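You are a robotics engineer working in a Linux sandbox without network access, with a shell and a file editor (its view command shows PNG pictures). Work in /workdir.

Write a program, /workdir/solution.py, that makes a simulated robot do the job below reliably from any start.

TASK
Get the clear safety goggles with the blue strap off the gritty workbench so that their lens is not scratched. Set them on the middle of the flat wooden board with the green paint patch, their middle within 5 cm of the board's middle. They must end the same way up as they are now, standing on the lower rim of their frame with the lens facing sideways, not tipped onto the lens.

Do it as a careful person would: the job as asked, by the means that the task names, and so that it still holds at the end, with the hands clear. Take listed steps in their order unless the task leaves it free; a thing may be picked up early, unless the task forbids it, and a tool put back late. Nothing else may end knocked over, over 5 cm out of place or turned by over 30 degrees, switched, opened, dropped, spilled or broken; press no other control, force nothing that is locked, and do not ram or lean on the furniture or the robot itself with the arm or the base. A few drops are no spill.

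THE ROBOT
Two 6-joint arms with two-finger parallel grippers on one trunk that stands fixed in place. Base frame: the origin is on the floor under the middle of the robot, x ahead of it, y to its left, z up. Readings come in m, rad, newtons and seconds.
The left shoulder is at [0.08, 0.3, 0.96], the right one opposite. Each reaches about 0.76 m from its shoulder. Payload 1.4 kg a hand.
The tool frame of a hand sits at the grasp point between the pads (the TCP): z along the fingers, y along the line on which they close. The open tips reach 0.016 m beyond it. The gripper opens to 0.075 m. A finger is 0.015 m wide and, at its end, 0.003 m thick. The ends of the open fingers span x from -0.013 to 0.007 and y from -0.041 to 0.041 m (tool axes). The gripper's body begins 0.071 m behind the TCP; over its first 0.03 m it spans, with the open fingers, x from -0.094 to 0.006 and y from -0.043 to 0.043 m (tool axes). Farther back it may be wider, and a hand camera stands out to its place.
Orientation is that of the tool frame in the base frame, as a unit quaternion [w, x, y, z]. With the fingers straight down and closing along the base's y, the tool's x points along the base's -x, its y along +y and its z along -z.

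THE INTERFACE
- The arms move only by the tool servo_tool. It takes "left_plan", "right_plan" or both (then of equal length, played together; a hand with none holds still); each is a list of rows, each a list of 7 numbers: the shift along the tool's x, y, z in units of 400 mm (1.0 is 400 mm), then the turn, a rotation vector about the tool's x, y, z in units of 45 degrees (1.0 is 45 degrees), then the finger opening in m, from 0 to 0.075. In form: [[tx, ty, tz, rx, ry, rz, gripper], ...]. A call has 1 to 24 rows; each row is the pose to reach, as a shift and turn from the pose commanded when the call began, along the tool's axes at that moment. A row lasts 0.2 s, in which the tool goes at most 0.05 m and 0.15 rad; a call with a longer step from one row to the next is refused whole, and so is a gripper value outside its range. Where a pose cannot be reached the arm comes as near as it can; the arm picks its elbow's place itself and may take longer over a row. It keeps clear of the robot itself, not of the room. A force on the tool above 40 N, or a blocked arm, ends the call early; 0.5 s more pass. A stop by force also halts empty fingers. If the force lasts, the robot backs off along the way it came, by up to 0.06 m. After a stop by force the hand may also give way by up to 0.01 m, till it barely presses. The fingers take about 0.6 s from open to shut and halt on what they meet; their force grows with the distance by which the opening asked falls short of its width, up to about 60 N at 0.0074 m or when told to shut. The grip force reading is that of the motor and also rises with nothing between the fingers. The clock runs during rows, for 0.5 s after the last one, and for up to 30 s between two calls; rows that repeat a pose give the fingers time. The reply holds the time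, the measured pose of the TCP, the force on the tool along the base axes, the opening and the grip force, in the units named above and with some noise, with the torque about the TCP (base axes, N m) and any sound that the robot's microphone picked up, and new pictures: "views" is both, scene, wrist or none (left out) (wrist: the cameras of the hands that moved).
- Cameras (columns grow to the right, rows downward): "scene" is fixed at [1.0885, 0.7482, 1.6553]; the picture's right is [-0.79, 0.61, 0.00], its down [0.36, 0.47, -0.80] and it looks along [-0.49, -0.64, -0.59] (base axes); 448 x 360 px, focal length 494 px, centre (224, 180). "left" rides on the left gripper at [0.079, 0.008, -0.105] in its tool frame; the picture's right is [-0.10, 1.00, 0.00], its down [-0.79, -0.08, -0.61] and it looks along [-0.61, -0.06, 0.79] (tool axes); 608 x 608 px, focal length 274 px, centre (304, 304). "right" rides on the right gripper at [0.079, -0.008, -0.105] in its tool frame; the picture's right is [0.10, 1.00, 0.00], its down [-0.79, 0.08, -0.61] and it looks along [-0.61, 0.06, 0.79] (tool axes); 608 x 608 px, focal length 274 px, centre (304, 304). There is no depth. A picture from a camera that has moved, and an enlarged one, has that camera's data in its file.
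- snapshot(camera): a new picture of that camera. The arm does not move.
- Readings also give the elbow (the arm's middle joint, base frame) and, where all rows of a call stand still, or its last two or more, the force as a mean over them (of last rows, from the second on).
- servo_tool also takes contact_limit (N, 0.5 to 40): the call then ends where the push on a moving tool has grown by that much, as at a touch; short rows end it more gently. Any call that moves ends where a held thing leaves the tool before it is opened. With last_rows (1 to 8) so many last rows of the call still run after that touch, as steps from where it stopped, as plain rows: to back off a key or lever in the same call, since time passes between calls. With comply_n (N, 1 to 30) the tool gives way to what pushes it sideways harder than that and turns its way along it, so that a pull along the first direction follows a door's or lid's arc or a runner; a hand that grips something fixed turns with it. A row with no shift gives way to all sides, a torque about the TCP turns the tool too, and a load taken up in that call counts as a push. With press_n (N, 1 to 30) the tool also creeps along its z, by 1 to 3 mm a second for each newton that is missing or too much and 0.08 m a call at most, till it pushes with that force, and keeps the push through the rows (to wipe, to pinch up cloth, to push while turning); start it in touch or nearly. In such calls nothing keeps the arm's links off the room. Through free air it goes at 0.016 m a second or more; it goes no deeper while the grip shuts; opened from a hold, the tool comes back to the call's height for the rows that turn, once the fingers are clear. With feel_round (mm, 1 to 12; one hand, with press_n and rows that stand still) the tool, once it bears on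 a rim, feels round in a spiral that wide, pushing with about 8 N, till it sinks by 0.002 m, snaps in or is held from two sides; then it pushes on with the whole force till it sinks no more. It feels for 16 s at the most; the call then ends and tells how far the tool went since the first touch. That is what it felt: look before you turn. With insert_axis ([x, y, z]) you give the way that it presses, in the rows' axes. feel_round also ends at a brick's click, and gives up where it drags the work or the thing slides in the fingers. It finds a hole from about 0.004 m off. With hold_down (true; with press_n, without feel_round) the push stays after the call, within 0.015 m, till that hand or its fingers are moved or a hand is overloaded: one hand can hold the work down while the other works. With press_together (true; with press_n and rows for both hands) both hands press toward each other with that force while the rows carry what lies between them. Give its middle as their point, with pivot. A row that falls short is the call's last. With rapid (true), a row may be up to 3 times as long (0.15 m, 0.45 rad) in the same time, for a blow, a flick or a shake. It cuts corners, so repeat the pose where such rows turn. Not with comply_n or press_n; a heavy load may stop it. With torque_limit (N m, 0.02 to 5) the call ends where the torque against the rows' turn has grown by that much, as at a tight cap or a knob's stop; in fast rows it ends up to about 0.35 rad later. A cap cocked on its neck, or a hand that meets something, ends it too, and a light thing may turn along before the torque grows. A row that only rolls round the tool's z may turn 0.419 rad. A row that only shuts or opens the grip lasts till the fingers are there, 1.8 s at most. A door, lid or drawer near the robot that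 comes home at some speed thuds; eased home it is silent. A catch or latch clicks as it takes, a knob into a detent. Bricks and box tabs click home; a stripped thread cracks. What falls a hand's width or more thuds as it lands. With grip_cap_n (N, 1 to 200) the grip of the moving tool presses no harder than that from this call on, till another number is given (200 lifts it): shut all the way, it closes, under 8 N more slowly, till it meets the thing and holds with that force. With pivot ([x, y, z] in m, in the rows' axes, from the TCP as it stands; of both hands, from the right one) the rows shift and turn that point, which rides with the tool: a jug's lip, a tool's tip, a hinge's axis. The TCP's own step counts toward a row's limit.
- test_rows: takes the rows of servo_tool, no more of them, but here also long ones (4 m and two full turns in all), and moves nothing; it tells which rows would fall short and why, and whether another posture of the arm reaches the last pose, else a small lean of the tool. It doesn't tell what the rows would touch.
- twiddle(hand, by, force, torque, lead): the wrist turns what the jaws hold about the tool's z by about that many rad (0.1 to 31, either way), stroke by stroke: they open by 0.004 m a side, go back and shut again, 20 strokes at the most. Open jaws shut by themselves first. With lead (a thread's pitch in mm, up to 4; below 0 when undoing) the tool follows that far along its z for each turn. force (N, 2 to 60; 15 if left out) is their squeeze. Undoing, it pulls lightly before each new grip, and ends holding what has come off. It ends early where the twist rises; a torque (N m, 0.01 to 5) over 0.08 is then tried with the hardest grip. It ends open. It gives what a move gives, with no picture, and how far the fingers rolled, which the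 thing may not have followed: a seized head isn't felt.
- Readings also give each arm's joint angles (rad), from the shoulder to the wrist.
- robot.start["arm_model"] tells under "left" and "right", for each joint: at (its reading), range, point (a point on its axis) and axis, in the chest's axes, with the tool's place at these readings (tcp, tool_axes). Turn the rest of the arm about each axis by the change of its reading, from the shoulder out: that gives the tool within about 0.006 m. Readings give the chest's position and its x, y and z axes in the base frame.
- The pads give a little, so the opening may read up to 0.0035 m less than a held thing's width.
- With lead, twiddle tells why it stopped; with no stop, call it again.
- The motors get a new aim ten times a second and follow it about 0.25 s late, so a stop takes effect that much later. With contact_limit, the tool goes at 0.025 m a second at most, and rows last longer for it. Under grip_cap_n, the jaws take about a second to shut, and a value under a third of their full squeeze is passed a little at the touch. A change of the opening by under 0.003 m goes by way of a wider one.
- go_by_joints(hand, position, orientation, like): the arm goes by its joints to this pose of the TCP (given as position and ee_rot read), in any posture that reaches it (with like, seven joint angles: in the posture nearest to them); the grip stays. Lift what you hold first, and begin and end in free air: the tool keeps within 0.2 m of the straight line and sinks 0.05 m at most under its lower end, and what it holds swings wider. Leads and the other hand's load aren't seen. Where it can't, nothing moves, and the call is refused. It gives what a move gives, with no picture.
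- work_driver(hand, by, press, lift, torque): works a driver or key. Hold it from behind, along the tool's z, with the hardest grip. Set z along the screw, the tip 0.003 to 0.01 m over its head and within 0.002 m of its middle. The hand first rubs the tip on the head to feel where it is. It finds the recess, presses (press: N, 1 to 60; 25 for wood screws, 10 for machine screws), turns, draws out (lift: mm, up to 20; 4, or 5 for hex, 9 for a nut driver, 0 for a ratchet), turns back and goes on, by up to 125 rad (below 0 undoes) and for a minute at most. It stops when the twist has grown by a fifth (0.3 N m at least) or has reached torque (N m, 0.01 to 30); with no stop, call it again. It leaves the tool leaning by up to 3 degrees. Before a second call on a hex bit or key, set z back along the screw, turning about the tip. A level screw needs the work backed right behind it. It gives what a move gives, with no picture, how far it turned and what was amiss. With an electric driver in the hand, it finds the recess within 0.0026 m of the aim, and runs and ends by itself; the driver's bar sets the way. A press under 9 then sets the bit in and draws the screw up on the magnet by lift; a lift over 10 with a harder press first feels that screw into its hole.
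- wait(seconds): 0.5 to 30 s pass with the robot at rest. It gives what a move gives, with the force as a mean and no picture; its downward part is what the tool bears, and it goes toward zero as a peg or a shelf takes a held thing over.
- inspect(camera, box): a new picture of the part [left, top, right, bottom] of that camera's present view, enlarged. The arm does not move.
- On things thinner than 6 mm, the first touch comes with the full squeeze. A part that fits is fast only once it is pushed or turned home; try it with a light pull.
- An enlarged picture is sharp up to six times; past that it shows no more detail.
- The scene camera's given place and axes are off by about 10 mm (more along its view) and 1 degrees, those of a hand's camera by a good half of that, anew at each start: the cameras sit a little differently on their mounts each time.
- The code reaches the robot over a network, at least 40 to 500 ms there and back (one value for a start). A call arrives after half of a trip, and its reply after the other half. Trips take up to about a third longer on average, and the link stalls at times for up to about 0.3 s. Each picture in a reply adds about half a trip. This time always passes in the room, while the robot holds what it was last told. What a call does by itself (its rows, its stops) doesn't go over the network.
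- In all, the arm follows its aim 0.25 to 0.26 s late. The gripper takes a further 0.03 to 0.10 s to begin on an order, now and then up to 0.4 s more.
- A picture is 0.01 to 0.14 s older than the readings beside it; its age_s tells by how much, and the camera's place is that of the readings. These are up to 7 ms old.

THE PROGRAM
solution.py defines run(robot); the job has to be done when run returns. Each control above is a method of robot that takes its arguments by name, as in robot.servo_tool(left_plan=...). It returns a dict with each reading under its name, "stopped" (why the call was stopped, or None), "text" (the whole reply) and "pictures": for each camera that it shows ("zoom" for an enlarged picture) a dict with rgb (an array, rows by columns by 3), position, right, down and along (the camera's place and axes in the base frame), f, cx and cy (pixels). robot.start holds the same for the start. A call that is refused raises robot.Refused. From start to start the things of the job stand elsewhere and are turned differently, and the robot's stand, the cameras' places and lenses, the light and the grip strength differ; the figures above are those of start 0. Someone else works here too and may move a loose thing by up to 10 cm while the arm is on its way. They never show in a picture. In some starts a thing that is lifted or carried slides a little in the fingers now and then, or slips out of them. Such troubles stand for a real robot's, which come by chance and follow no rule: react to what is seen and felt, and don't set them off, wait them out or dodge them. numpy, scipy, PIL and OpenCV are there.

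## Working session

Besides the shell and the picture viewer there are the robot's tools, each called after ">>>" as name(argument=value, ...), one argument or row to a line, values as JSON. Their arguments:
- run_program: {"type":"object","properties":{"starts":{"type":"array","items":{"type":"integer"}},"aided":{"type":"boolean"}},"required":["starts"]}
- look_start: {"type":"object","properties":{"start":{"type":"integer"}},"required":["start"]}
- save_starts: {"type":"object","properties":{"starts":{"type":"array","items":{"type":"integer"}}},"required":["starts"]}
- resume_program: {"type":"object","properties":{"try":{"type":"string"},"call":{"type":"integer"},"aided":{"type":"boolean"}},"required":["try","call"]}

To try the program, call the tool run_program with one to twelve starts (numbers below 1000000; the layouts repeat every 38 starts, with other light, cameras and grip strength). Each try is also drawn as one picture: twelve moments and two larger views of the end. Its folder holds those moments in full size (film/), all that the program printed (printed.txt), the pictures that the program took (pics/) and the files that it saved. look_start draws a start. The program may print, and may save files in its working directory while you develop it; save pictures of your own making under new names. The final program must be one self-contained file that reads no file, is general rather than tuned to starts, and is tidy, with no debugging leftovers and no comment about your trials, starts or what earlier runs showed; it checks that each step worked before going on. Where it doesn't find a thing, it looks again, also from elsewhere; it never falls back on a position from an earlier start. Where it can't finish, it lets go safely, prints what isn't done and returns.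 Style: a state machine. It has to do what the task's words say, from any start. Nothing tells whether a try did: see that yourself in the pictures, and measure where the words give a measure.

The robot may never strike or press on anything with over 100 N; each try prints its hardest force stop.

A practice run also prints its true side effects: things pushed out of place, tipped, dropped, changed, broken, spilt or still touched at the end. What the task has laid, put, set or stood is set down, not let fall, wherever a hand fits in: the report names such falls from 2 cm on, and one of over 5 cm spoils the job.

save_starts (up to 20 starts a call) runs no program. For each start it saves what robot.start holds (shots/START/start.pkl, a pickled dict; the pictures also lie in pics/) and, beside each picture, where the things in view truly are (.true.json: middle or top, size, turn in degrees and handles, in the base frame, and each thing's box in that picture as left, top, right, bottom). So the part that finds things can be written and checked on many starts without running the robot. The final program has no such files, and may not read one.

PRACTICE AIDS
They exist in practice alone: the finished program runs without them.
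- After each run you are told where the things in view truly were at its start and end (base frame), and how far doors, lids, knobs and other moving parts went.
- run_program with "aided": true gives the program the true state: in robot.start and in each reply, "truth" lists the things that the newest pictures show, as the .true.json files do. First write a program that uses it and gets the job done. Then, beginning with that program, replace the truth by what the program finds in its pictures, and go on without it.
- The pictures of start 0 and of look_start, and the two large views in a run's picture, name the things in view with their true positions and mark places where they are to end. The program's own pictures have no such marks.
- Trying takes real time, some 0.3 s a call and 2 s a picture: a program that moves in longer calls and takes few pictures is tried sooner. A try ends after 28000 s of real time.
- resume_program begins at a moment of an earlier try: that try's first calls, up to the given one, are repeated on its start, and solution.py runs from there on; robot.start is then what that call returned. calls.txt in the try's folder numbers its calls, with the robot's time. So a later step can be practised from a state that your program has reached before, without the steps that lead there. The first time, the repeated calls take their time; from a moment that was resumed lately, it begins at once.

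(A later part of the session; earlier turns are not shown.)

```bash
cd /workdir && cat src/25_mount.py src/30_arm.py src/40_plan.py
```

```text
FINGER_OUTLINE = np.array([(-0.032, 0, -0.0237), (-0.0093, 0, 0.0089), (-0.0012, 0, 0.0153), (0.0066, 0, 0.0148),
                           (0.006, 0.0028, 0.0166), (0.004, 0.0064, -0.0061), (0.002, 0.0178, -0.0311)])


def camera_offset(picture, opening):
    """Where a hand camera truly sits, from the outline of its dark fingers.

    Returns the shift from its given place in tool axes and the outline's contrast.
    """
    sides = np.diff(FINGER_OUTLINE, axis=0)
    steps = (np.arange(8)[:, None, None] + 0.5) / 8
    points = (FINGER_OUTLINE[:-1] + steps * sides).reshape(-1, 3) + [0, opening / 2, 0]
    along = np.tile(sides, (8, 1))
    points, along = np.r_[points, points * [1, -1, 1]], np.r_[along, along * [-1, 1, -1]]
    way = unit(picture.project(points + 0.01 * along, pose())[0] - picture.project(points, pose())[0])
    normals = np.c_[way[:, 1], -way[:, 0]]
    brightness = np.log(picture.image.max(2) + 10)
    best = np.zeros(3)
    for step, count, width in ((0.0015, 12, 3.0), (0.0004, 6, 1.2)):
        grid = np.arange(-count, count + 1) * step
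        offsets = best + np.stack(np.meshgrid(grid, grid, grid), -1).reshape(-1, 3)
        pixels = picture.project(points - offsets[:, None], pose())[0]
        contrast = np.clip(sample(brightness, pixels + width * normals)
                           - sample(brightness, pixels - width * normals), -0.3, 0.6).mean(1)
        best = offsets[np.argmax(contrast)]
    return best, contrast.max()


# ---------------------------------------------------------------------------
# The arms
# ---------------------------------------------------------------------------

BASES = {"left": np.array([0.06, 0.3, 0.96]), "right": np.array([0.06, -0.3, 0.96])}
UPPER_ARM, FOREARM, WRIST_LINK, FULL_STRETCH = 0.264, 0.2522, 0.074, 0.511
WRIST = np.array([-0.044, 0.0, -0.1665])
WIDE_OPEN = 0.075
SHIFT_LIMITS = np.array([0.05, 0.05, 0.012])    # how far a picture may put the tool from its reading


def wrapped(angle):
    return (angle + np.pi) % (2 * np.pi) - np.pi


def posture(hand, tools):
    """The six joint angles for tool poses, and how far the arm stretches for them."""
    x, y, z = (tools[..., :3, k] for k in range(3))
    wrist = tools[..., :3, 3] + tools[..., :3, :3] @ WRIST - BASES[hand]
    outward = unit(wrist * [1, 1, 0])
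    pitch = np.pi - np.arctan2((z * outward).sum(-1), -z[..., 2])
    swing = np.arcsin(np.clip((z * np.cross(UP, outward)).sum(-1), -1, 1))
    normal = np.sin(pitch)[..., None] * UP - np.cos(pitch)[..., None] * outward
    roll = np.arctan2((normal * y).sum(-1), -(normal * x).sum(-1))
    out = (wrist * outward).sum(-1) - 0.02 - WRIST_LINK * np.sin(pitch)
    high = wrist[..., 2] - WRIST_LINK * np.cos(pitch)
    bend = np.arccos(np.clip((out ** 2 + high ** 2 - UPPER_ARM ** 2 - FOREARM ** 2) / (2 * UPPER_ARM * FOREARM), -1, 1))
    shoulder = np.arctan2(out, high) - np.arctan2(FOREARM * np.sin(bend), UPPER_ARM + FOREARM * np.cos(bend))
    return (np.arctan2(outward[..., 1], outward[..., 0]), shoulder, bend,
            pitch - shoulder - bend - 0.24, swing, roll, np.hypot(out, high))


def leeway(hand, tools):
    """About how far (rad) the tool could turn from these poses before a joint is at its end."""
    base, shoulder, bend, pitch, swing, roll, stretch = posture(hand, tools)
    return np.min([1.7 - abs(base), shoulder + 0.9, (FULL_STRETCH - stretch) / 0.17, 2.6 - bend,
                   (1.536 - abs(pitch)) / 2, 1.2 - abs(swing), 2.06 - abs(roll)], axis=0)


def spin_between(hand, start, end):
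    """The turn about the vertical from one tool pose to another that the wrist can make."""
    def unwound(tool):
        base = posture(hand, tool)[0]
        return base + wrapped(np.arctan2(-tool[0, 1], tool[1, 1]) - base)

    return unwound(end) - unwound(start)


def path(hand, start, end, count, about=np.zeros(3)):
    """Tool poses from `start` to `end`; the point `about` (tool axes) goes straight."""
    spin = spin_between(hand, start, end)
    rest = Rotation.from_matrix((turn(UP * spin) @ start[:3, :3]).T @ end[:3, :3]).as_rotvec()
    share = np.arange(1, count + 1)[:, None] / count
    poses = np.tile(np.eye(4), (count, 1, 1))
    poses[:, :3, :3] = turn(share * UP * spin) @ start[:3, :3] @ turn(share * rest)
    poses[:, :3, 3] = ((1 - share) * transform(start, about) + share * transform(end, about)
                       - poses[:, :3, :3] @ about)
    return poses


class Stopped(Exception):
    """A move ended early."""


class Arm:
    """One arm: its readings, what it was told, and how far its true pose is off."""

    def __init__(self, robot, hand):
        self.robot, self.hand = robot, hand
        self.note(robot.start)
        self.aim = self.read
        self.grip = WIDE_OPEN
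        self.error = np.zeros(6)
        self.error_known = False
        self.camera_offset, self.finger_contrast = np.zeros(3), 0.0

    def note(self, reply):
        w, x, y, z = reply[self.hand + "_ee_rot"]
        self.read = pose(reply[self.hand + "_position"], Rotation.from_quat([x, y, z, w]).as_matrix())
        self.opening = reply[self.hand + "_opening"]

    @property
    def tool(self):
        """The best guess at the tool's true pose."""
        return nudged(self.read, self.error)

    def leeway(self, tools):
        """The joints' leeway where the tool truly is at these poses."""
        told = tools.copy()
        told[..., :3, :3] = turn(-self.error[3:]) @ tools[..., :3, :3]
        told[..., :3, 3] -= self.error[:3]
        return leeway(self.hand, told)

    def play(self, aims, **options):
        """Goes through these commanded poses and raises Stopped where a call ends early."""
        for first in range(0, len(aims), 24):
            part = aims[first:first + 24]
            steps = np.linalg.inv(self.aim) @ part
            rows = np.c_[steps[:, :3, 3] / 0.4, Rotation.from_matrix(steps[:, :3, :3]).as_rotvec() / (45 * DEG),
                         np.full(len(part), self.grip)]
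            reply = self.robot.servo_tool(**{self.hand + "_plan": rows.tolist()}, **options)
            self.note(reply)
            fell_short = "out of reach" in reply["text"]
            self.aim = self.read if reply["stopped"] or fell_short else part[-1]
            if reply["stopped"]:
                raise Stopped(reply["stopped"])
            if fell_short:
                distance, angle = gap(aims[-1], self.read)
                if distance > 0.02 or angle > 8 * DEG:
                    raise Stopped(f"the {self.hand} arm is at the end of its reach")
                return

    def go(self, target, speed=0.035, about=np.zeros(3), keep_lag=False):
        """Moves the tool to `target`; with keep_lag the soft joints' present lag is allowed for."""
        end = nudged(target, -self.error)
        if keep_lag:
            end = nudged(end, np.r_[self.aim[:3, 3] - self.read[:3, 3], turn_between(self.read, self.aim)])
        probe = [self.aim, *path(self.hand, self.aim, end, 8, about)]
        distance, angle = 8 * np.max([gap(a, b) for a, b in zip(probe, probe[1:])], axis=0)
        count = int(max(distance / speed, angle / (3.5 * speed))) + 1
        self.play(np.r_[path(self.hand, self.aim, end, count, about), [end]])

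    def settle(self, target, tolerance=0.002, tries=2):
        """Works off what the soft joints left of the way to `target`."""
        for _ in range(tries):
            distance, angle = gap(self.tool, target)
            if distance > tolerance or angle > 1.5 * DEG:
                self.go(target, speed=0.01, keep_lag=True)

    def sink(self, depth):
        """Goes slowly straight down, with no regard to where the tool has got to."""
        end = shifted(self.aim, -depth * UP)
        self.play(np.r_[path(self.hand, self.aim, end, int(depth / 0.003) + 1), [end]])

    def set_grip(self, opening):
        self.grip = opening
        self.play(np.array([self.aim] * 3))

    def place_camera(self, shot):
        """Places the hand's camera by the open fingers in its picture, till they have shown clearly."""
        if self.finger_contrast < 0.45 and self.opening > 0.03:
            offset, contrast = camera_offset(Picture(shot, self.read, np.ones(6)), self.opening)
            if contrast > max(self.finger_contrast, 0.25):
                self.camera_offset, self.finger_contrast = offset, contrast

    def picture(self, shot):
        picture = Picture(shot, self.read, [0.004] * 3 + [(1.5 if self.error_known else 4) * DEG] * 3,
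                          self.camera_offset)
        picture.mount = self.tool
        return picture

    def learn(self, tool):
        """Takes over the tool's true pose as it was seen."""
        shift = np.clip(tool[:3, 3] - self.read[:3, 3], -SHIFT_LIMITS, SHIFT_LIMITS)
        self.error, self.error_known = np.r_[shift, turn_between(self.read, tool)], True


# ---------------------------------------------------------------------------
# Choosing a hand, a grip on the strap and a place to set the goggles down
# ---------------------------------------------------------------------------

BOARD_TOP = BENCH_TOP + BOARD.THICK
CARRY_HEIGHT = 0.038        # of the goggles' foot over the bench
HOVER_HEIGHT = 0.12         # of the tool over what the goggles stand on
LEAST_LEEWAY, AMPLE_LEEWAY = 0.03, 0.2
RELAY_COST = 0.08
HAND_CAMERA, CAMERA_AXIS = np.array([0.079, 0.0, -0.105]), np.array([-0.61, 0.0, 0.79])
HAND_CORNERS = np.array([(x, side * y, z) for side in (-1, 1) for x, y, z in (
    (0.0, 0.025, 0.016), (0.0, 0.04, -0.03), (-0.094, 0.043, -0.071), (0.1, 0.025, -0.105))])

# The board is little wider than the frame's lower rim. Turned by some 30 degrees
# to it, the goggles have the most room on either side.
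SKEW_COSTS = {0: 0.045, 10: 0.04, 20: 0.012, 30: 0.0, 40: 0.004, 50: 0.03}


def poor_view(grip):
    """A cost for grips from which the hand's camera sees little of the strap, or sees it edge on."""
    eye = transform(grip, HAND_CAMERA)
    hidden = 1 - GOGGLES.in_sight(eye, GOGGLES.line + 0.005 * UP).mean()
    over_strap = (eye - GOGGLES.RING_MIDDLE) @ GOGGLES.RING_AXIS
    return 0.12 * ramp(hidden, 0.4, 0.8) + 0.05 * ramp(-over_strap, -0.03, -0.005)


def strap_grips():
    """Tool poses in the goggles' axes that pinch the strap and keep off the frame, with their costs."""
    grips, costs = [], []
    for angle in np.array([-74, -66, -57, -48, -38, -26, -13, 0, 13, 26, 38, 48, 57, 66, 74]) * DEG:
        for way in (-1, 1):
            point = GOGGLES.strap(angle)
            along = (GOGGLES.strap(angle + 0.01) - point) * way
            for lean in np.array([0, 9, 18, 26, 33, 40, 46]) * DEG:
                fingers_touch = way * angle > 50 * DEG + lean / 5
                body_touches = lean > 35 * DEG and -way * angle > 240 * DEG - 4.9 * lean
                if not (fingers_touch or body_touches):
                    height = max(point[2], 0.016 * np.cos(lean) + 0.007 * np.sin(lean) + 0.004)
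                    grips.append(tool_pose((*point[:2], height), np.arctan2(along[1], along[0]), lean))
                    costs.append(0.04 * abs(abs(angle) - 42 * DEG) + 0.2 * lean ** 4 + poor_view(grips[-1]))
    return np.array(grips), np.array(costs)


GRIPS, GRIP_COSTS = strap_grips()


def carried(place):
    return levelled(place, BENCH_TOP + CARRY_HEIGHT)


def hovering(hand, tools, ground):
    """Tool poses over these at hover height, leant a little farther outward to spare reach."""
    outward = unit((tools[..., :3, 3] - BASES[hand]) * [1, 1, 0])
    extra = np.clip(42 * DEG - np.arcsin((tools[..., :3, 2] * outward).sum(-1, keepdims=True)), 0, 15 * DEG)
    vectors = extra * np.cross(outward, UP)
    result = tools.copy()
    result[..., :3, :3] = turn(vectors.reshape(-1, 3)).reshape(*vectors.shape, 3) @ tools[..., :3, :3]
    result[..., 2, 3] = ground + HOVER_HEIGHT
    return result


def facing(arm, position, point):
    """The tool pose at this position, well within reach, whose camera looks most straight at the point."""
    tools = np.array([tool_pose(position, heading, lean)
                      for heading in np.arange(-1.4, 1.5, 0.2) for lean in np.arange(0.3, 0.95, 0.1)])
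    toward = unit(point - (tools[:, :3, :3] @ HAND_CAMERA + position))
    straight = (tools[:, :3, :3] @ CAMERA_AXIS * toward).sum(1)
    return tools[np.argmax(straight + 10 * np.minimum(arm.leeway(tools), 0.12))]


@dataclass
class Move:
    """One pick and set-down, on the board's middle or at a stopover."""
    arm: Arm
    grip: np.ndarray
    place: np.ndarray
    ease: float = -np.inf   # at the hardest point of the way, when the move was chosen
    worth: float = 0.0

    @property
    def on_board(self):
        return self.place[2, 3] > BENCH_TOP + BOARD.THICK / 2


class Planner:
    """Weighs moves for the goggles and the board where they now lie.

    The bench is taken to be safe and free only from `front` to `back`, the strip
    in which the board lies and the goggles `stood`: before it is the edge,
    behind it the tools.
    """

    def __init__(self, arms, goggles, board, stood):
        self.arms, self.goggles, self.board = arms, goggles, board
        self.front = min(transform(stood, GOGGLES.feet)[:, 0].min(), board[0, 3] - 0.03)
        self.back = max(stood[0, 3] + GOGGLES.REACH, board[0, 3] + abs(board[0, :3]) @ BOARD.HALF)

    def places_on_board(self, offsets, offset_cost):
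        """Places along the board with the frame's lower rim well on it, and their costs."""
        places, costs = [], []
        for skew in range(-50, 51, 10):
            for along in offsets:
                for half_turn in (0, np.pi):
                    local = level_pose(0, along, BOARD.THICK, skew * DEG + half_turn)
                    local[0, 3] = -np.clip(transform(local, GOGGLES.feet[:2])[:, 0].mean(), -0.022, 0.022)
                    places.append(self.board @ local)
                    costs.append(SKEW_COSTS[abs(skew)] + offset_cost * abs(along))
        return np.array(places), np.array(costs)

    def stopovers(self):
        """Places where the goggles can stand for a new grip, with their costs."""
        places, costs = map(list, self.places_on_board((-0.055, -0.035, 0.035, 0.055), 0.5))
        for y in np.linspace(self.goggles[1, 3], self.board[1, 3], 13):
            for yaw in np.arange(0, 360, 20) * DEG:
                for margin, cost in ((0.015, 0.04), (0.04, 0.0)):
                    x = self.front + margin - (GOGGLES.feet @ turn(UP * yaw).T)[:, 0].min()
                    if BOARD.distance(self.board, np.array([x, y, 0])) > GOGGLES.REACH + 0.02:
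                        places.append(level_pose(x, y, BENCH_TOP, yaw))
                        costs.append(cost + 2 * max(x + GOGGLES.REACH - self.back, 0))
        return np.array(places), np.array(costs)

    def ease(self, arm, places, grips):
        """How well the arm makes each grip at each place: with leeway, and clear of other things."""
        tools = places[:, None] @ grips[None]
        ground = places[:, None, 2, 3]
        raised = tools.copy()
        raised[..., 2, 3] += BENCH_TOP + CARRY_HEIGHT - ground
        room = np.minimum(arm.leeway(raised), arm.leeway(hovering(arm.hand, tools, ground)))
        corners = HAND_CORNERS @ tools[..., :3, :3].swapaxes(-1, -2) + tools[..., None, :3, 3]
        height = corners[..., 2] - BENCH_TOP
        among_tools = (corners[..., 0] - self.back) * (height < 0.085)
        at_board = (0.02 - BOARD.distance(self.board, corners)) * (height < BOARD.THICK)
        crowding = np.maximum(np.maximum(among_tools, 3 * at_board).max(-1), 0)
        return np.where(room > LEAST_LEEWAY, np.minimum(room, AMPLE_LEEWAY) - 4 * crowding, -np.inf)

    def ease_between(self, arm, grip, place):
        """The arm's least leeway while it carries the goggles to this place."""
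        way = path(arm.hand, carried(self.goggles) @ grip, carried(place) @ grip, 12, np.linalg.inv(grip)[:3, 3])
        room = arm.leeway(way).min()
        return room if room > LEAST_LEEWAY else -np.inf

    def best_move(self, options, holding=False):
        """The best Move among `options`, triples of an arm, its grips and their costs, or None."""
        targets, target_costs = self.places_on_board((-0.016, 0.0, 0.016), 1.5)
        stops, stop_costs = self.stopovers()
        from_stops = [np.minimum(self.ease(arm, stops, GRIPS),
                                 (self.ease(arm, targets, GRIPS) - target_costs[:, None]).max(0)) - GRIP_COSTS
                      for arm in self.arms]
        choices = [(targets, target_costs, np.full(len(targets), np.inf)),
                   (stops, stop_costs + RELAY_COST, np.max(from_stops, axis=(0, 2)))]
        moves = []
        for arm, grips, grip_costs in options:
            at_pick = AMPLE_LEEWAY if holding else self.ease(arm, self.goggles[None], grips)
            for places, costs, onward in choices:
                at_place = self.ease(arm, places, grips)
                at_ends = np.minimum(at_pick, at_place)
                weakest = np.minimum(at_ends - grip_costs, onward[:, None])
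                worth = 0.8 * weakest + 0.1 * (at_pick + at_place) - 0.2 * grip_costs - costs[:, None]
                for i, k in zip(*np.unravel_index(np.argsort(-worth, axis=None)[:60], worth.shape)):
                    if np.isfinite(worth[i, k]):
                        ease = min(at_ends[i, k], self.ease_between(arm, grips[k], places[i]))
                        moves.append(Move(arm, grips[k], places[i], ease, worth[i, k] + ease - at_ends[i, k]))
        return max((move for move in moves if np.isfinite(move.ease)), key=lambda move: move.worth, default=None)

    def still_good(self, move, holding=False):
        """Whether the move is about as easy, as things now lie, as when it was chosen."""
        if not move.on_board and BOARD.distance(self.board, move.place[:3, 3]) < GOGGLES.REACH + 0.005:
            return False
        ends = np.array([move.place] if holding else [self.goggles, move.place])
        ease = min(self.ease(move.arm, ends, move.grip[None]).min(), self.ease_between(move.arm, move.grip, move.place))
        return ease > min(move.ease, 0.12) - 0.04
```

```bash
cd /workdir && cat src/50_job.py; cat mk.sh; cat dev/rec.py dev/trace.py
```

```text
# ---------------------------------------------------------------------------
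# The job
# ---------------------------------------------------------------------------

SIDES = {"right": -1, "left": 1}
PARKED = {hand: tool_pose((0.24, 0.43 * side, 1.04), -0.2 * side, 0.7) for hand, side in SIDES.items()}
# Places for a look with the left hand's camera; the right hand's are their mirror images.
LOOKOUTS = ((0.3, 0.2, 1.11), (0.32, 0.4, 1.08), (0.28, 0.05, 1.09))
SIDE_LOOKOUTS = ((0.23, 0.33, 1.04), (0.34, 0.38, 1.03))     # clear of the other arm at its work
APPROACH_OPENING, RELEASE_OPENING = 0.042, 0.034
STRAP_WIDTHS = (0.0015, 0.012)      # openings that mean the strap is between the fingers
NEAR_MIDDLE, UPRIGHT = 0.04, 5 * DEG
MOST_ROUNDS = 8


class State(Enum):
    SURVEY = auto()
    PLAN = auto()
    APPROACH = auto()
    DESCEND = auto()
    GRIP = auto()
    LIFT = auto()
    CARRY = auto()
    AIM = auto()
    LOWER = auto()
    RELEASE = auto()
    CHECK = auto()
    RECOVER = auto()
    ABANDON = auto()
    DONE = auto()
    FAILED = auto()


# How often a state may be entered in one round, from a survey to the next.
MOST_VISITS = {State.PLAN: 5, State.APPROACH: 8, State.DESCEND: 4, State.LIFT: 8, State.CARRY: 30,
               State.AIM: 10, State.RECOVER: 3}


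class Job:
    """The state machine: each state is the method of its name and returns the next state."""

    def __init__(self, robot):
        self.robot = robot
        self.arms = {hand: Arm(robot, hand) for hand in SIDES}
        self.goggles = self.board = self.move = None
        self.stood = None                       # where the goggles were found on the bench
        self.picked = None                      # where they were last taken up
        self.held = None                        # their pose in tool axes while they are gripped
        self.shunned = np.zeros(len(GRIPS))     # extra cost of grips that have failed
        self.rounds, self.visits = 0, Counter()
        self.trouble = "every try went wrong"

    @property
    def arm(self):
        return self.move.arm

    def run(self):
        state = State.SURVEY
        while state not in (State.DONE, State.FAILED):
            self.visits[state] += 1
            if self.visits[State.ABANDON] > 2:
                state = self.fail("the arm could not be moved")
            elif self.visits[state] > MOST_VISITS.get(state, np.inf):
                state = State.ABANDON
            else:
                try:
                    state = getattr(self, state.name.lower())()
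                except (Stopped, self.robot.Refused) as reason:
                    print(f"{state.name} was cut short: {reason}")
                    state = State.RECOVER
        self.finish(state is State.DONE)

    def fail(self, trouble):
        self.trouble = trouble
        return State.FAILED

    # Seeing

    def picture(self, camera, box=None):
        """A new picture of a camera, or an enlarged one of the part `box` of its view."""
        if box is None:
            shot = self.robot.snapshot(camera=camera)["pictures"][camera]
        else:
            shot = self.robot.inspect(camera=camera, box=box)["pictures"]["zoom"]
        if camera == "scene":
            return Picture(shot, pose(shot["position"]), [0.008] * 3 + [0.7 * DEG] * 3)
        if box is None:
            self.arms[camera].place_camera(shot)
        return self.arms[camera].picture(shot)

    def close_up(self, camera, overview, *places):
        """An enlarged picture of the part of the camera's view around these places."""
        pixels, depths = overview.project(np.array(places)[:, :3, 3] + 0.02 * UP)
        half = 0.19 * overview.f / depths[:, None]
        box = np.r_[np.clip((pixels - half).min(0), 0, overview.size - 40),
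                    np.clip((pixels + half).max(0), 40, overview.size)]
        return self.picture(camera, [int(edge) for edge in box])

    def viewpoints(self, lookouts, point=None):
        """Cameras with a picture each: the fixed one, then the idle hands', looking at `point` or ahead."""
        yield "scene", self.picture("scene")
        for x, y, z in lookouts:
            for hand in self.idle_hands():
                position = np.array([x, y * SIDES[hand], z])
                ahead = (x + 0.25, 0.7 * position[1], BENCH_TOP)
                self.park_all(but=hand)
                self.arms[hand].go(facing(self.arms[hand], position, ahead if point is None else point))
                yield hand, self.picture(hand)

    def locate(self, thing, behind=None):
        """The thing's place, from the first picture that leaves no doubt or else the best one.

        `behind` is where the goggles stand, if they may hide a part of it.
        """
        def uncovered(picture):
            return picture if behind is None else picture.without(behind)

        found = []
        for camera, overview in self.viewpoints(LOOKOUTS):
            for rough in search(thing, uncovered(overview))[:2]:
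                picture = uncovered(self.close_up(camera, overview, rough.place))
                found += [rough, fit(thing, picture, rough.place, STANDING), *search(thing, picture)[:1]]
                if thing is GOGGLES and best_of(found).match < SURE:
                    found.append(find_tilted(picture, rough.place))
                if best_of(found).match > SURE:
                    return best_of(found).place
        return best_of(found).place if found and best_of(found).match > LIKELY else None

    def see_both(self, with_hands=True):
        """Measures goggles and board against each other from outside; tells if it worked."""
        best, score = None, LIKELY
        for camera, overview in self.viewpoints(SIDE_LOOKOUTS if with_hands else (), self.goggles[:3, 3]):
            both = find_both(self.close_up(camera, overview, self.goggles, self.board),
                             self.goggles, HANGING, self.board)
            if both and min(both[0].match, both[1].agreement) > score:
                best, score = both, min(both[0].match, both[1].agreement)
            if score > SURE:
                break
        if best:
            self.goggles = best[0].place
            self.note_board(best[1].place)
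        return best is not None

    def note_board(self, seen):
        """Takes over the board's pose; a place that was chosen on it goes along."""
        turned = wrapped(2 * (yaw_of(seen) - yaw_of(self.board))) / 2
        board = level_pose(*seen[:2, 3], BENCH_TOP, yaw_of(self.board) + turned)
        if self.move and self.move.on_board:
            self.move.place = board @ np.linalg.inv(self.board) @ self.move.place
        self.board = board

    def see_standing(self):
        """Updates the goggles and the hand's true pose from the hand's camera; tells if it worked."""
        arm = self.arm
        level = tilt_of(self.goggles) < UPRIGHT
        expected = self.resting(self.goggles) if level else self.goggles
        sighting = find_again(GOGGLES, self.picture(arm.hand), expected, STANDING if level else LOOSE)
        if sighting is None:
            return False
        arm.learn(sighting.mount)
        self.goggles = arm.tool @ sighting.relative
        return True

    def see_held(self):
        """Updates how the goggles sit in the fingers; tells if they are still there."""
        held = find_held(self.picture(self.arm.hand), self.held) if self.holding() else None
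        if held is not None:
            self.held, self.goggles = held, self.arm.tool @ held
        return held is not None

    def see_hanging(self):
        """Corrects the hand's true pose by where the held goggles are seen from outside; tells if it worked."""
        seen = self.see_both(with_hands=self.move.on_board)
        if seen:
            self.arm.learn(self.goggles @ np.linalg.inv(self.held))
        return seen

    def holding(self):
        return self.held is not None and STRAP_WIDTHS[0] < self.arm.opening < STRAP_WIDTHS[1]

    def resting(self, goggles):
        """These goggles standing level on what lies under them."""
        over_board = BOARD.distance(self.board, goggles[:3, 3]) < 0.03
        return levelled(goggles, BOARD_TOP if over_board else BENCH_TOP)

    def miss(self):
        """How far the goggles are from their place across and along the board, and turned from it."""
        across, along, _ = abs((self.goggles - self.move.place)[:3, 3] @ self.board[:3, :3])
        return np.array([across, along, gap(self.goggles, self.move.place)[1]])

    # Moving

    def rise(self, arm):
        """Takes the hand up out of the way of everything on the bench."""
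        if arm.tool[2, 3] < BOARD_TOP + HOVER_HEIGHT - 0.01:
            arm.go(hovering(arm.hand, arm.tool, BOARD_TOP), speed=0.014, keep_lag=True)

    def idle_hands(self):
        return [hand for hand in SIDES if self.held is None or hand != self.arm.hand]

    def park_all(self, but=None):
        for hand in self.idle_hands():
            arm = self.arms[hand]
            if hand != but and gap(arm.tool, PARKED[hand])[0] > 0.04:
                self.rise(arm)
                arm.go(PARKED[hand])

    def bring(self, place, speed, exactly=False):
        """Moves the held goggles to this pose, turning them about their middle."""
        target = place @ np.linalg.inv(self.held)
        self.arm.go(target, speed, about=self.held[:3, 3], keep_lag=True)
        if exactly:
            self.arm.settle(target)
        self.goggles = self.arm.tool @ self.held

    def touch_down(self):
        """Takes the held goggles straight down till they stand."""
        goggles = self.arm.tool @ self.held
        self.arm.sink(max((goggles - self.resting(goggles))[2, 3] + 0.004, 0))
        self.goggles = self.arm.tool @ self.held

    def stand_down(self):
        if self.holding():
            self.touch_down()
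        self.let_go()

    def let_go(self):
        self.held = None
        self.arm.set_grip(RELEASE_OPENING)
        self.rise(self.arm)

    def planner(self):
        return Planner(list(self.arms.values()), self.goggles, self.board, self.stood)

    def adapt_move(self):
        """Chooses another place where a slip or a moved board has made this one hard; tells if there is one."""
        planner = self.planner()
        move = replace(self.move, grip=np.linalg.inv(self.held))
        if not planner.still_good(move, holding=True):
            move = planner.best_move([(move.arm, move.grip[None], np.zeros(1))], holding=True)
        self.move = move or self.move
        return move is not None

    # States

    def survey(self):
        """Finds goggles and board anywhere on the bench."""
        self.rounds += 1
        if self.rounds > MOST_ROUNDS:
            return State.FAILED
        self.park_all()
        self.move = None
        self.visits.clear()
        self.goggles = self.locate(GOGGLES)
        if self.goggles is None:
            return self.fail("they are nowhere to be seen standing upright")
        self.board = self.locate(BOARD, behind=self.goggles)
        if self.board is None:
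            return self.fail("the painted board is nowhere to be seen")
        if self.stood is None:
            self.stood = self.goggles
        return State.CHECK if BOARD.distance(self.board, self.goggles[:3, 3]) < 0.06 else State.PLAN

    def plan(self):
        options = [(arm, GRIPS, GRIP_COSTS + self.shunned) for arm in self.arms.values()]
        self.move = self.planner().best_move(options)
        return State.APPROACH if self.move else self.fail("no arm can bring them there")

    def approach(self):
        """Hovers over the strap and looks where the goggles are now."""
        arm, grip = self.arm, self.move.grip
        self.park_all(but=arm.hand)
        arm.grip = APPROACH_OPENING
        arm.go(hovering(arm.hand, self.goggles @ grip, self.goggles[2, 3]))
        if not self.see_standing():
            return State.ABANDON
        if not self.planner().still_good(self.move):
            return State.PLAN
        return State.APPROACH if np.linalg.norm((self.goggles @ grip - arm.tool)[:2, 3]) > 0.025 else State.DESCEND

    def descend(self):
        """Takes the open fingers down on either side of the strap."""
        arm, grip = self.arm, self.move.grip
        for step in range(4):
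            target = self.goggles @ grip
            if step == 0:
                arm.go(path(arm.hand, target, hovering(arm.hand, target, self.goggles[2, 3]), 5)[1], 0.015, keep_lag=True)
            else:
                arm.go(target, 0.008, keep_lag=True)
                arm.settle(target)
            expected = self.goggles
            if not self.see_standing() or gap(self.goggles, expected)[0] > 0.02:
                self.rise(arm)
                return State.APPROACH
            distance, angle = gap(arm.tool, self.goggles @ grip)
            if distance < 0.004 and angle < 4 * DEG:
                return State.GRIP
        return State.GRIP if distance < 0.007 and angle < 8 * DEG else State.ABANDON

    def grip(self):
        self.picked, self.held = self.goggles, np.linalg.inv(self.arm.tool) @ self.goggles
        self.arm.set_grip(0.0)
        return State.LIFT if self.see_held() else State.ABANDON

    def lift(self):
        """Raises the goggles clear of bench and board and sets them level."""
        self.bring(carried(self.goggles), speed=0.01, exactly=True)
        return State.CARRY if self.see_held() else State.RECOVER

    def carry(self):
        """Takes the goggles one short leg toward their place, watching them for slips."""
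        if self.goggles[2, 3] < BENCH_TOP + CARRY_HEIGHT - 0.008 or tilt_of(self.goggles) > 6 * DEG:
            return State.LIFT
        if not self.adapt_move():
            return State.ABANDON
        arm, goal = self.arm, carried(self.move.place)
        start, end = carried(self.goggles) @ self.move.grip, goal @ self.move.grip
        legs = int(max(gap(self.goggles, goal)[0] / 0.09, abs(spin_between(arm.hand, start, end)) / (45 * DEG))) + 1
        self.bring(path(arm.hand, start, end, legs, self.held[:3, 3])[0] @ self.held, speed=0.015, exactly=legs == 1)
        if not self.see_held():
            return State.RECOVER
        return State.AIM if legs == 1 else State.CARRY

    def aim(self):
        """Makes sure that the goggles hang over their place."""
        if not self.see_hanging() and self.move.on_board:
            return State.ABANDON
        near = (self.miss() < (0.012, 0.015, 8 * DEG)).all()
        move = replace(self.move, grip=np.linalg.inv(self.held))
        return State.LOWER if near and self.planner().still_good(move, holding=True) else State.CARRY

    def lower(self):
        """Stands the goggles down and, before letting go, makes sure that they are in their place."""
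        self.bring(shifted(self.move.place, 0.009 * UP), speed=0.006, exactly=True)
        self.touch_down()
        if not self.see_held():
            return State.RECOVER
        if self.move.on_board and self.see_hanging() and not (self.miss() < (0.008, 0.01, 8 * DEG)).all():
            return State.LIFT
        return State.RELEASE

    def release(self):
        self.goggles = self.resting(self.goggles)
        self.let_go()
        return State.CHECK if self.move.on_board else State.SURVEY

    def check(self):
        """With the hands clear, sees whether the goggles stand upright on the board's middle."""
        self.park_all()
        if tilt_of(self.goggles) < UPRIGHT:
            self.goggles = self.resting(self.goggles)
        if not self.see_both():
            return State.SURVEY
        offset = (self.goggles - self.board)[:2, 3]
        return State.DONE if np.linalg.norm(offset) < NEAR_MIDDLE and tilt_of(self.goggles) < UPRIGHT else State.PLAN

    def recover(self):
        """After a slip or a stop: goes on if the strap is still held, else starts afresh."""
        if self.holding():
            return State.LIFT if self.see_held() else State.ABANDON
        if self.move:
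            self.let_go()
        return State.SURVEY

    def abandon(self):
        """Gives up a move that does not work: puts back what is held, and shuns that grip from now on."""
        if self.move is None:
            return State.SURVEY
        self.shunned += [0.08 * (np.array(gap(grip, self.move.grip)) < (0.02, 30 * DEG)).all() for grip in GRIPS]
        if self.holding() and gap(carried(self.arm.tool @ self.held), carried(self.picked))[0] > 0.02:
            try:
                self.bring(carried(self.picked), speed=0.015)
            except Stopped as reason:
                print(f"The way back was cut short: {reason}")
        self.stand_down()
        return State.SURVEY

    def finish(self, done):
        try:
            if self.held is not None:
                self.stand_down()
            self.park_all()
        except (Stopped, self.robot.Refused) as reason:
            print(f"The hands could not be taken clear: {reason}")
        print("Done: the goggles stand on the middle of the board." if done else
              f"Not done: the goggles are not known to stand on the middle of the board, as {self.trouble}.")


def run(robot):
    Job(robot).run()
#!/bin/bash
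cd /workdir
if [ "$1" = final ]; then cat src/[0-9]*.py > solution.py; else cat src/[0-9]*.py dev/rec.py dev/trace.py "$@" > solution.py; fi
python3 -m py_compile solution.py && python3 -c "exec(open('/workdir/solution.py').read())"

import pickle
class Rec:
    """development only: records every call"""
    def __init__(s,robot): s.r=robot; s.start=robot.start; s.Refused=robot.Refused; s.log=[('start',{},robot.start)]; s.truth={}; s.note(robot.start)
    def note(s,rep):
        for t in rep.get('truth') or []: s.truth[t['name']]=t
    def __getattr__(s,n):
        def call(**kw):
            rep=getattr(s.r,n)(**kw); s.log.append((n,kw,rep)); s.note(rep); return rep
        return call
    def place(s,name='safety goggles'):
        t=s.truth[name]; return level_pose(t['centre'][0],t['centre'][1],t['centre'][2]-(0.037 if 'gog' in name else 0.01),np.radians(t['yaw']))
    def save(s): pickle.dump(s.log,open('log.pkl','wb'))
OUT=[]
def say(*a):
    OUT.append(' '.join(str(x) for x in a)); open('out.txt','w').write('\n'.join(OUT)+'\n')
np.set_printoptions(suppress=True,linewidth=200)
def diff(a,b):
    "b in a's axes"
    d=np.linalg.inv(a)@b
    return str(np.round(d[:3,3]*1000).astype(int))+str(np.round(Rotation.from_matrix(d[:3,:3]).as_rotvec()/DEG,1))

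# development only
import time as _time
def _ginfo(G):
    a=np.arctan2(G[0,3],G[1,3]-0.003); lean=np.arccos(-G[2,2]); h=-G[:3,0]; t=np.array([np.cos(a),-np.sin(a),0])
    return f"a{a/DEG:.0f}{'to' if (h@t)*a>0 else 'aw'} l{lean/DEG:.0f}"
def _e(a,b,mod=360):
    return f"{np.round((a[:3,3]-b[:3,3])*1000).astype(int)} {(np.degrees(yaw_of(a)-yaw_of(b))+mod/2)%mod-mod/2:.0f}d"
_SEEN=[]; _FITS=[]; _R=None
def _spy(name):
    f=globals()[name]
    def g(*a):
        r=f(*a); pic=[x for x in a if isinstance(x,Picture)][0]
        _FITS.append((len(_R.log)-1,name,[x.name if hasattr(x,'name') else None if x is pic else x for x in a],(pic.mount,pic.on_mount,pic.slack),(r.place,r.mount,r.agreement,r.evidence) if isinstance(r,Sighting) else [(x.place,x.mount,x.agreement,x.evidence) for x in r] if isinstance(r,tuple) else r))
        if name=='find_again': _SEEN.append(f"{a[0].name[0]}{r.agreement:.2f}"+(f"*{r.evidence:.1f}" if r.evidence<0.95 else '') if r else a[0].name[0]+'-')
        if name=='find_tilted': _SEEN.append(f"T{r.match:.2f}")
        if name=='find_held': _SEEN.append('h-' if r is None else 'h%.0f/%.0f'%(gap(np.linalg.inv(r),np.linalg.inv(a[1]))[0]*1000,gap(r,a[1])[1]/DEG))
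        if name=='find_both' and r and len(_R.truth):
            t=np.linalg.inv(_R.place('old painted board'))@_R.place(); e=np.linalg.inv(levelled(r[1].place,BENCH_TOP))@r[0].place
            if abs(wrapped(yaw_of(t)-yaw_of(e)))>2: e=level_pose(0,0,0,np.pi)@e
            _SEEN.append(f"<{_R.log[-1][1]['camera'][0]} {r[0].match:.2f} {_e(e,t)} t{tilt_of(e)/DEG:.0f}/{_R.truth['safety goggles']['tilt']}>")
        return r
    globals()[name]=g
for _n in ('find_again','find_held','find_both','find_tilted'): _spy(_n)
def _wrap(name):
    f=getattr(Job,name)
    def g(self):
        t=_time.process_time(); n=len(self.robot.log); nxt='EXC'
        try:
            r=f(self); nxt=r.name; return r
        except Exception as e:
            nxt='EXC '+str(e)[:70]; raise
        finally:
            R=self.robot; msg=f"{name}>{nxt} c{len(R.log)-1} {' '.join(_SEEN)}"; _SEEN.clear()
            if _time.process_time()-t>8: msg+=f" {_time.process_time()-t:.0f}s"
            if len(R.truth) and self.goggles is not None and self.board is not None and 'safety goggles' in R.truth and 'old painted board' in R.truth and name!='plan':
                g_,b_=R.place(),R.place('old painted board')
                msg+=f" | g{_e(self.goggles,g_)} t{tilt_of(self.goggles)/DEG:.0f}/{R.truth['safety goggles']['tilt']} z{(g_[2,3]-0.86)*1000:.0f}"
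                if name=='survey': msg+=f" b{_e(self.board,b_,180)}"
                if name in('lower','check'): rel=np.linalg.inv(b_)@g_; msg+=f" rel{_e(rel,np.eye(4),180)} lobes{transform(rel,GOGGLES.feet[:2])[:,0].mean()*1000:.0f}"
            if self.move and (name=='plan' or name=='carry' and self.move.worth!=getattr(self,'_w',None)):
                m=self.move; rel=np.linalg.inv(self.board)@m.place; self._w=m.worth
                msg+=f" | {m.arm.hand} {_ginfo(m.grip)} e{m.ease:.2f} w{m.worth:.2f} {_e(rel,np.eye(4),180) if m.on_board else 'via'+str(np.round(m.place[:2,3],2))}"
            if self.move and name in('approach','aim'): msg+=f" err{np.round(self.arm.error[3:]/DEG,1)}"
            say(msg)
    setattr(Job,name,g)
for _s in State:
    if _s not in (State.DONE,State.FAILED): _wrap(_s.name.lower())
def run(robot):
    global _R
    _R=robot=Rec(robot)
    try: Job(robot).run()
    finally: robot.save(); pickle.dump(_FITS,open('fits.pkl','wb'))
```

```bash
cd /workdir && ls runs | tail -12; cat runs/012_start10/out.txt; cat dev/show.py; cat dev/q.py; python3 dev/q.py 012_start10 12 40
```

```text
008_start2
008_start6
009_start1
010_start4
011_start0
011_start10
011_start17
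011_start6
012_start10
012_start17
012_start36
012_start6
survey>PLAN c8  | g[ 1 20  0] -0d t0/1 z0 b[-13  17   0] 2d
plan>APPROACH c8  | right a-66aw l33 e0.20 w-0.07 via[ 0.55 -0.03]
approach>DESCEND c10 g1.00 | g[-1  2  0] -1d t0/1 z0 err[ 1.2  0.8 -0.4]
descend>GRIP c14 g0.69 g0.99*0.7 | g[ 1 -1  0] 0d t0/1 z0
grip>LIFT c16 h1/1 | g[ 2 -2 -4] 0d t0/2 z3
lift>CARRY c20 h0/0 | g[ 1 -2 -2] 0d t0/2 z41
carry>CARRY c22 h1/2 | g[ 4  1 -1] 1d t1/2 z41
carry>CARRY c24 h0/0 | g[4 2 1] 0d t1/1 z39
carry>CARRY c26 h4/17 | g[ 2  0 35] 3d t16/12 z13
carry>LIFT c26  | g[ 2  0 35] 3d t16/12 z13
lift>RECOVER c29 h- | g[ 4  0 27] 2d t0/8 z9
recover>ABANDON c30 h- | g[ 4  0 27] 2d t0/8 z9
abandon>SURVEY c33  | g[-10 130  36] 66d t0/1 z0
survey>PLAN c38  | g[-2 21  0] -0d t0/1 z0 b[-14  17   0] 2d
plan>APPROACH c38  | right a-66aw l33 e0.20 w-0.15 via[ 0.55 -0.03]
approach>DESCEND c40 g1.00 | g[1 3 0] -0d t0/1 z0 err[ 0.8  0.8 -0.5]
descend>GRIP c44 g0.87 g0.99*0.7 | g[2 1 0] 0d t0/1 z0
grip>LIFT c46 h1/1 | g[ 2  0 -2] 0d t0/1 z1
lift>CARRY c50 h0/0 | g[ 2  0 -1] 1d t0/1 z40
carry>CARRY c52 h1/0 | g[3 3 1] 1d t1/1 z40
carry>CARRY c54 h1/0 | g[4 7 0] 1d t1/1 z39
carry>AIM c58 h1/0 | g[3 7 2] 1d t0/2 z37
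aim>LOWER c60 g- | g[3 7 2] 1d t0/2 z37 err[ 0.7  0.2 -0.5]
lower>RELEASE c63 h0/0 | g[4 5 1] 0d t1/0 z1 rel[-48 239   1] 35d lobes-71
release>SURVEY c65  | g[5 5 0] 0d t0/1 z0
survey>PLAN c71  | g[-8 17  0] 0d t0/1 z0 b[-14  17   0] 2d
plan>APPROACH c71  | left a-13aw l33 e0.19 w0.15 [20  0 20] 30d
approach>APPROACH c73 g0.99 | g[ 3 -3  0] -2d t0/1 z0 err[-0.1  3.3  0.6]
approach>DESCEND c75 g0.98 | g[ 4 -2  0] -2d t0/1 z0 err[-0.1  3.5  0.6]
descend>GRIP c85 g0.90 g1.00 g1.00 | g[-5 -9  0] -4d t0/1 z0
grip>LIFT c87 h2/1 | g[-3 -8 -1] -1d t1/0 z1
lift>CARRY c91 h0/1 | g[-2 -8  1] -0d t1/1 z41
carry>CARRY c93 h0/0 | g[ 0 -4 -2] -0d t0/1 z43
carry>CARRY c95 h0/0 | g[ 0 -2 -3] 0d t0/1 z42
carry>CARRY c97 h1/0 | g[ 0 -1 -4] 0d t0/1 z44
carry>AIM c99 h0/0 | g[-1  1 -6] 0d t0/2 z45
aim>CARRY c101 g0.93 b1.00*0.9 <s 0.93 [-2 -3 -6] -1d t1/2> | g[-10  20  -6] 1d t1/2 z45 err[-1.6  1.6  1.5]
carry>AIM c104 h0/0 | g[-10  17  -5] 1d t0/1 z42
aim>LOWER c106 g0.94 b1.00*0.9 <s 0.94 [-2 -2 -5] -1d t0/1> | g[-9 21 -5] 1d t0/1 z42 err[-1.9  1.4  1.4]
lower>RELEASE c112 h1/0 g0.96 b0.99*0.9 <s 0.95 [-2 -4 -5] -1d t1/0> | g[-7 25 -5] 0d t1/0 z22 rel[19  3 22] 31d lobes-2
release>CHECK c114  | g[-6 25  0] 0d t0/0 z20
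check>DONE c118 g0.99 b0.99*0.9 <s 0.99 [0 1 0] -2d t0/0> | g[-11  20   0] -0d t0/0 z20 rel[20  3 20] 31d lobes-1
exec(open('/workdir/dev/lib.py').read())
import sys, functools
@functools.lru_cache(3)
def load(run):
    L=pickle.load(open(f'/workdir/runs/{run}/log.pkl','rb')); F=pickle.load(open(f'/workdir/runs/{run}/fits.pkl','rb')); return L,F
def picture_of(L,f):
    shot=list(L[f[0]][2]['pictures'].values())[0]; p=Picture(shot,f[3][0],f[3][2]); p.on_mount=f[3][1]; return p
def bgr(p): return np.clip(p.image,0,255).astype(np.uint8)[...,::-1].copy()
def truth_at(L,c):
    T={}
    for n,kw,rep in L[:c+1]:
        for t in rep.get('truth') or []: T[t['name']]=t
    T=list(T.values()); return true_place(T,'safety goggles'),true_place(T,'old painted board')
def show(run,calls,ims):
    L,F=load(run)
    for c in calls:
        im=None
        for f in F:
            if f[0]!=c: continue
            p=picture_of(L,f)
            if im is None: im=bgr(p)
            if f[1]=='find_again':
                th=GOGGLES if f[2][0]=='goggles' else BOARD
                draw(th,p,Sighting(f[2][2],p.mount,0,0),im,(0,255,255))
                if f[4]: draw(th,p,Sighting(*f[4]),im,(0,0,255))
            if f[1]=='find_held' and f[4] is not None: draw(GOGGLES,p,Sighting(p.mount@f[4],p.mount,0,0),im,(0,0,255))
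        if im is None: im=list(L[c][2]['pictures'].values())[0]['rgb'][...,::-1].copy()
        im=cv2.copyMakeBorder(im,0,max(im.shape[:2])-im.shape[0],0,max(im.shape[:2])-im.shape[1],0)
        cv2.putText(im,f'{run} {c}',(5,20),0,0.6,(0,255,0),2); ims.append(im)
if __name__=='__main__':
    ims=[]
    for a in sys.argv[1:]:
        run,cs=a.split(':'); show(run,[int(c) for c in cs.split(',')],ims)
    n=3 if len(ims)<=6 else 4
    sheet(ims,n,(520,520) if n==3 else (400,400))
exec(open('/workdir/dev/show.py').read().split("if __name__")[0])
L,F=load(sys.argv[1])
for i in range(int(sys.argv[2]),int(sys.argv[3])):
    n,kw,rep=L[i]; t={x['name']:x for x in rep.get('truth') or []}; g=t.get('safety goggles'); h=[k[:-5] for k in kw if k.endswith('plan')]
    print(i,n,rep['time_s'] if 'time_s' in rep else '',(rep[h[0]+'_position'],rep[h[0]+'_opening'],rep[h[0]+'_ft_force']) if h else '',g and (g['centre'],g['yaw'],g['tilt'],g['foot_top_z']))
12 snapshot   ([0.551, -0.302, 0.897], -89.0, 1, [0.859, 0.936])
13 servo_tool 25.5 ([0.5879, -0.2264, 0.8875], 0.0422, [-6.7, -1.0, -0.3]) ([0.551, -0.302, 0.897], -89.0, 1, [0.859, 0.936])
14 snapshot   ([0.551, -0.302, 0.897], -89.0, 1, [0.859, 0.936])
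15 servo_tool 28.3 ([0.589, -0.2255, 0.8866], 0.0045, [0.4, 0.2, 0.9]) ([0.552, -0.3, 0.9], -89.0, 2, [0.859, 0.942])
16 snapshot   ([0.552, -0.3, 0.9], -89.0, 2, [0.859, 0.942])
17 servo_tool 30.3 ([0.5871, -0.2259, 0.9136], 0.0045, [-1.5, -0.5, -2.6]) ([0.551, -0.3, 0.928], -89.0, 3, [0.884, 0.971])
18 servo_tool 31.5 ([0.5882, -0.2255, 0.9212], 0.0045, [-0.6, 0.7, -2.5]) ([0.552, -0.3, 0.934], -89.0, 2, [0.892, 0.977])
19 servo_tool 32.5 ([0.5891, -0.2252, 0.9256], 0.0045, [5.1, 1.4, -1.3]) ([0.552, -0.3, 0.938], -89.0, 2, [0.896, 0.98])
20 snapshot   ([0.552, -0.3, 0.938], -89.0, 2, [0.896, 0.98])
21 servo_tool 35.6 ([0.5503, -0.1539, 0.928], 0.0048, [5.4, 0.1, 0.9]) ([0.55, -0.24, 0.938], -63.0, 2, [0.896, 0.98])
22 snapshot   ([0.55, -0.24, 0.938], -63.0, 2, [0.896, 0.98])
23 servo_tool 38.6 ([0.5127, -0.0941, 0.9261], 0.0048, [2.1, 0.9, -2.2]) ([0.551, -0.171, 0.936], -35.0, 1, [0.897, 0.976])
24 snapshot   ([0.551, -0.171, 0.936], -35.0, 1, [0.897, 0.976])
25 servo_tool 41.7 ([0.4827, -0.055, 0.9345], 0.0034, [-4.5, -2.0, -1.2]) ([0.548, -0.11, 0.91], -10.0, 12, [0.855, 0.964])
26 snapshot   ([0.548, -0.11, 0.91], -10.0, 12, [0.855, 0.964])
27 servo_tool 44.7 ([0.4797, -0.0563, 0.9266], 0.0034, [1.7, 0.9, -1.0]) ([0.548, -0.103, 0.905], -8.0, 8, [0.857, 0.954])
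28 servo_tool 45.6 ([0.4794, -0.062, 0.9275], 0.0034, [5.1, 1.8, -0.5]) ([0.547, -0.109, 0.906], -9.0, 8, [0.857, 0.955])
29 snapshot   ([0.547, -0.109, 0.906], -9.0, 8, [0.857, 0.955])
30 snapshot   ([0.547, -0.109, 0.906], -9.0, 8, [0.857, 0.955])
31 servo_tool 51.5 ([0.55, -0.1556, 0.9353], 0.0, [2.6, 1.1, 0.7]) ([0.561, -0.239, 0.897], -73.0, 1, [0.859, 0.936])
32 servo_tool 52.9 ([0.5499, -0.1556, 0.9352], 0.0343, [3.0, 1.2, 0.5]) ([0.561, -0.239, 0.897], -73.0, 1, [0.859, 0.936])
33 servo_tool 54.7 ([0.5487, -0.1562, 0.9918], 0.0343, [-0.4, -0.5, -1.9]) ([0.561, -0.239, 0.897], -73.0, 1, [0.859, 0.936])
34 servo_tool 57.9 ([0.2398, -0.4319, 1.0388], 0.0343, [0.1, 2.7, -2.1]) ([0.561, -0.239, 0.897], -73.0, 1, [0.859, 0.936])
35 snapshot   ([0.561, -0.239, 0.897], -73.0, 1, [0.859, 0.936])
36 inspect   ([0.561, -0.239, 0.897], -73.0, 1, [0.859, 0.936])
37 snapshot   ([0.561, -0.239, 0.897], -73.0, 1, [0.859, 0.936])
38 inspect   ([0.561, -0.239, 0.897], -73.0, 1, [0.859, 0.936])
39 servo_tool 68.3 ([0.5716, -0.1357, 0.9849], 0.0418, [-5.4, -3.1, -2.8]) ([0.561, -0.239, 0.897], -73.0, 1, [0.859, 0.936])
```

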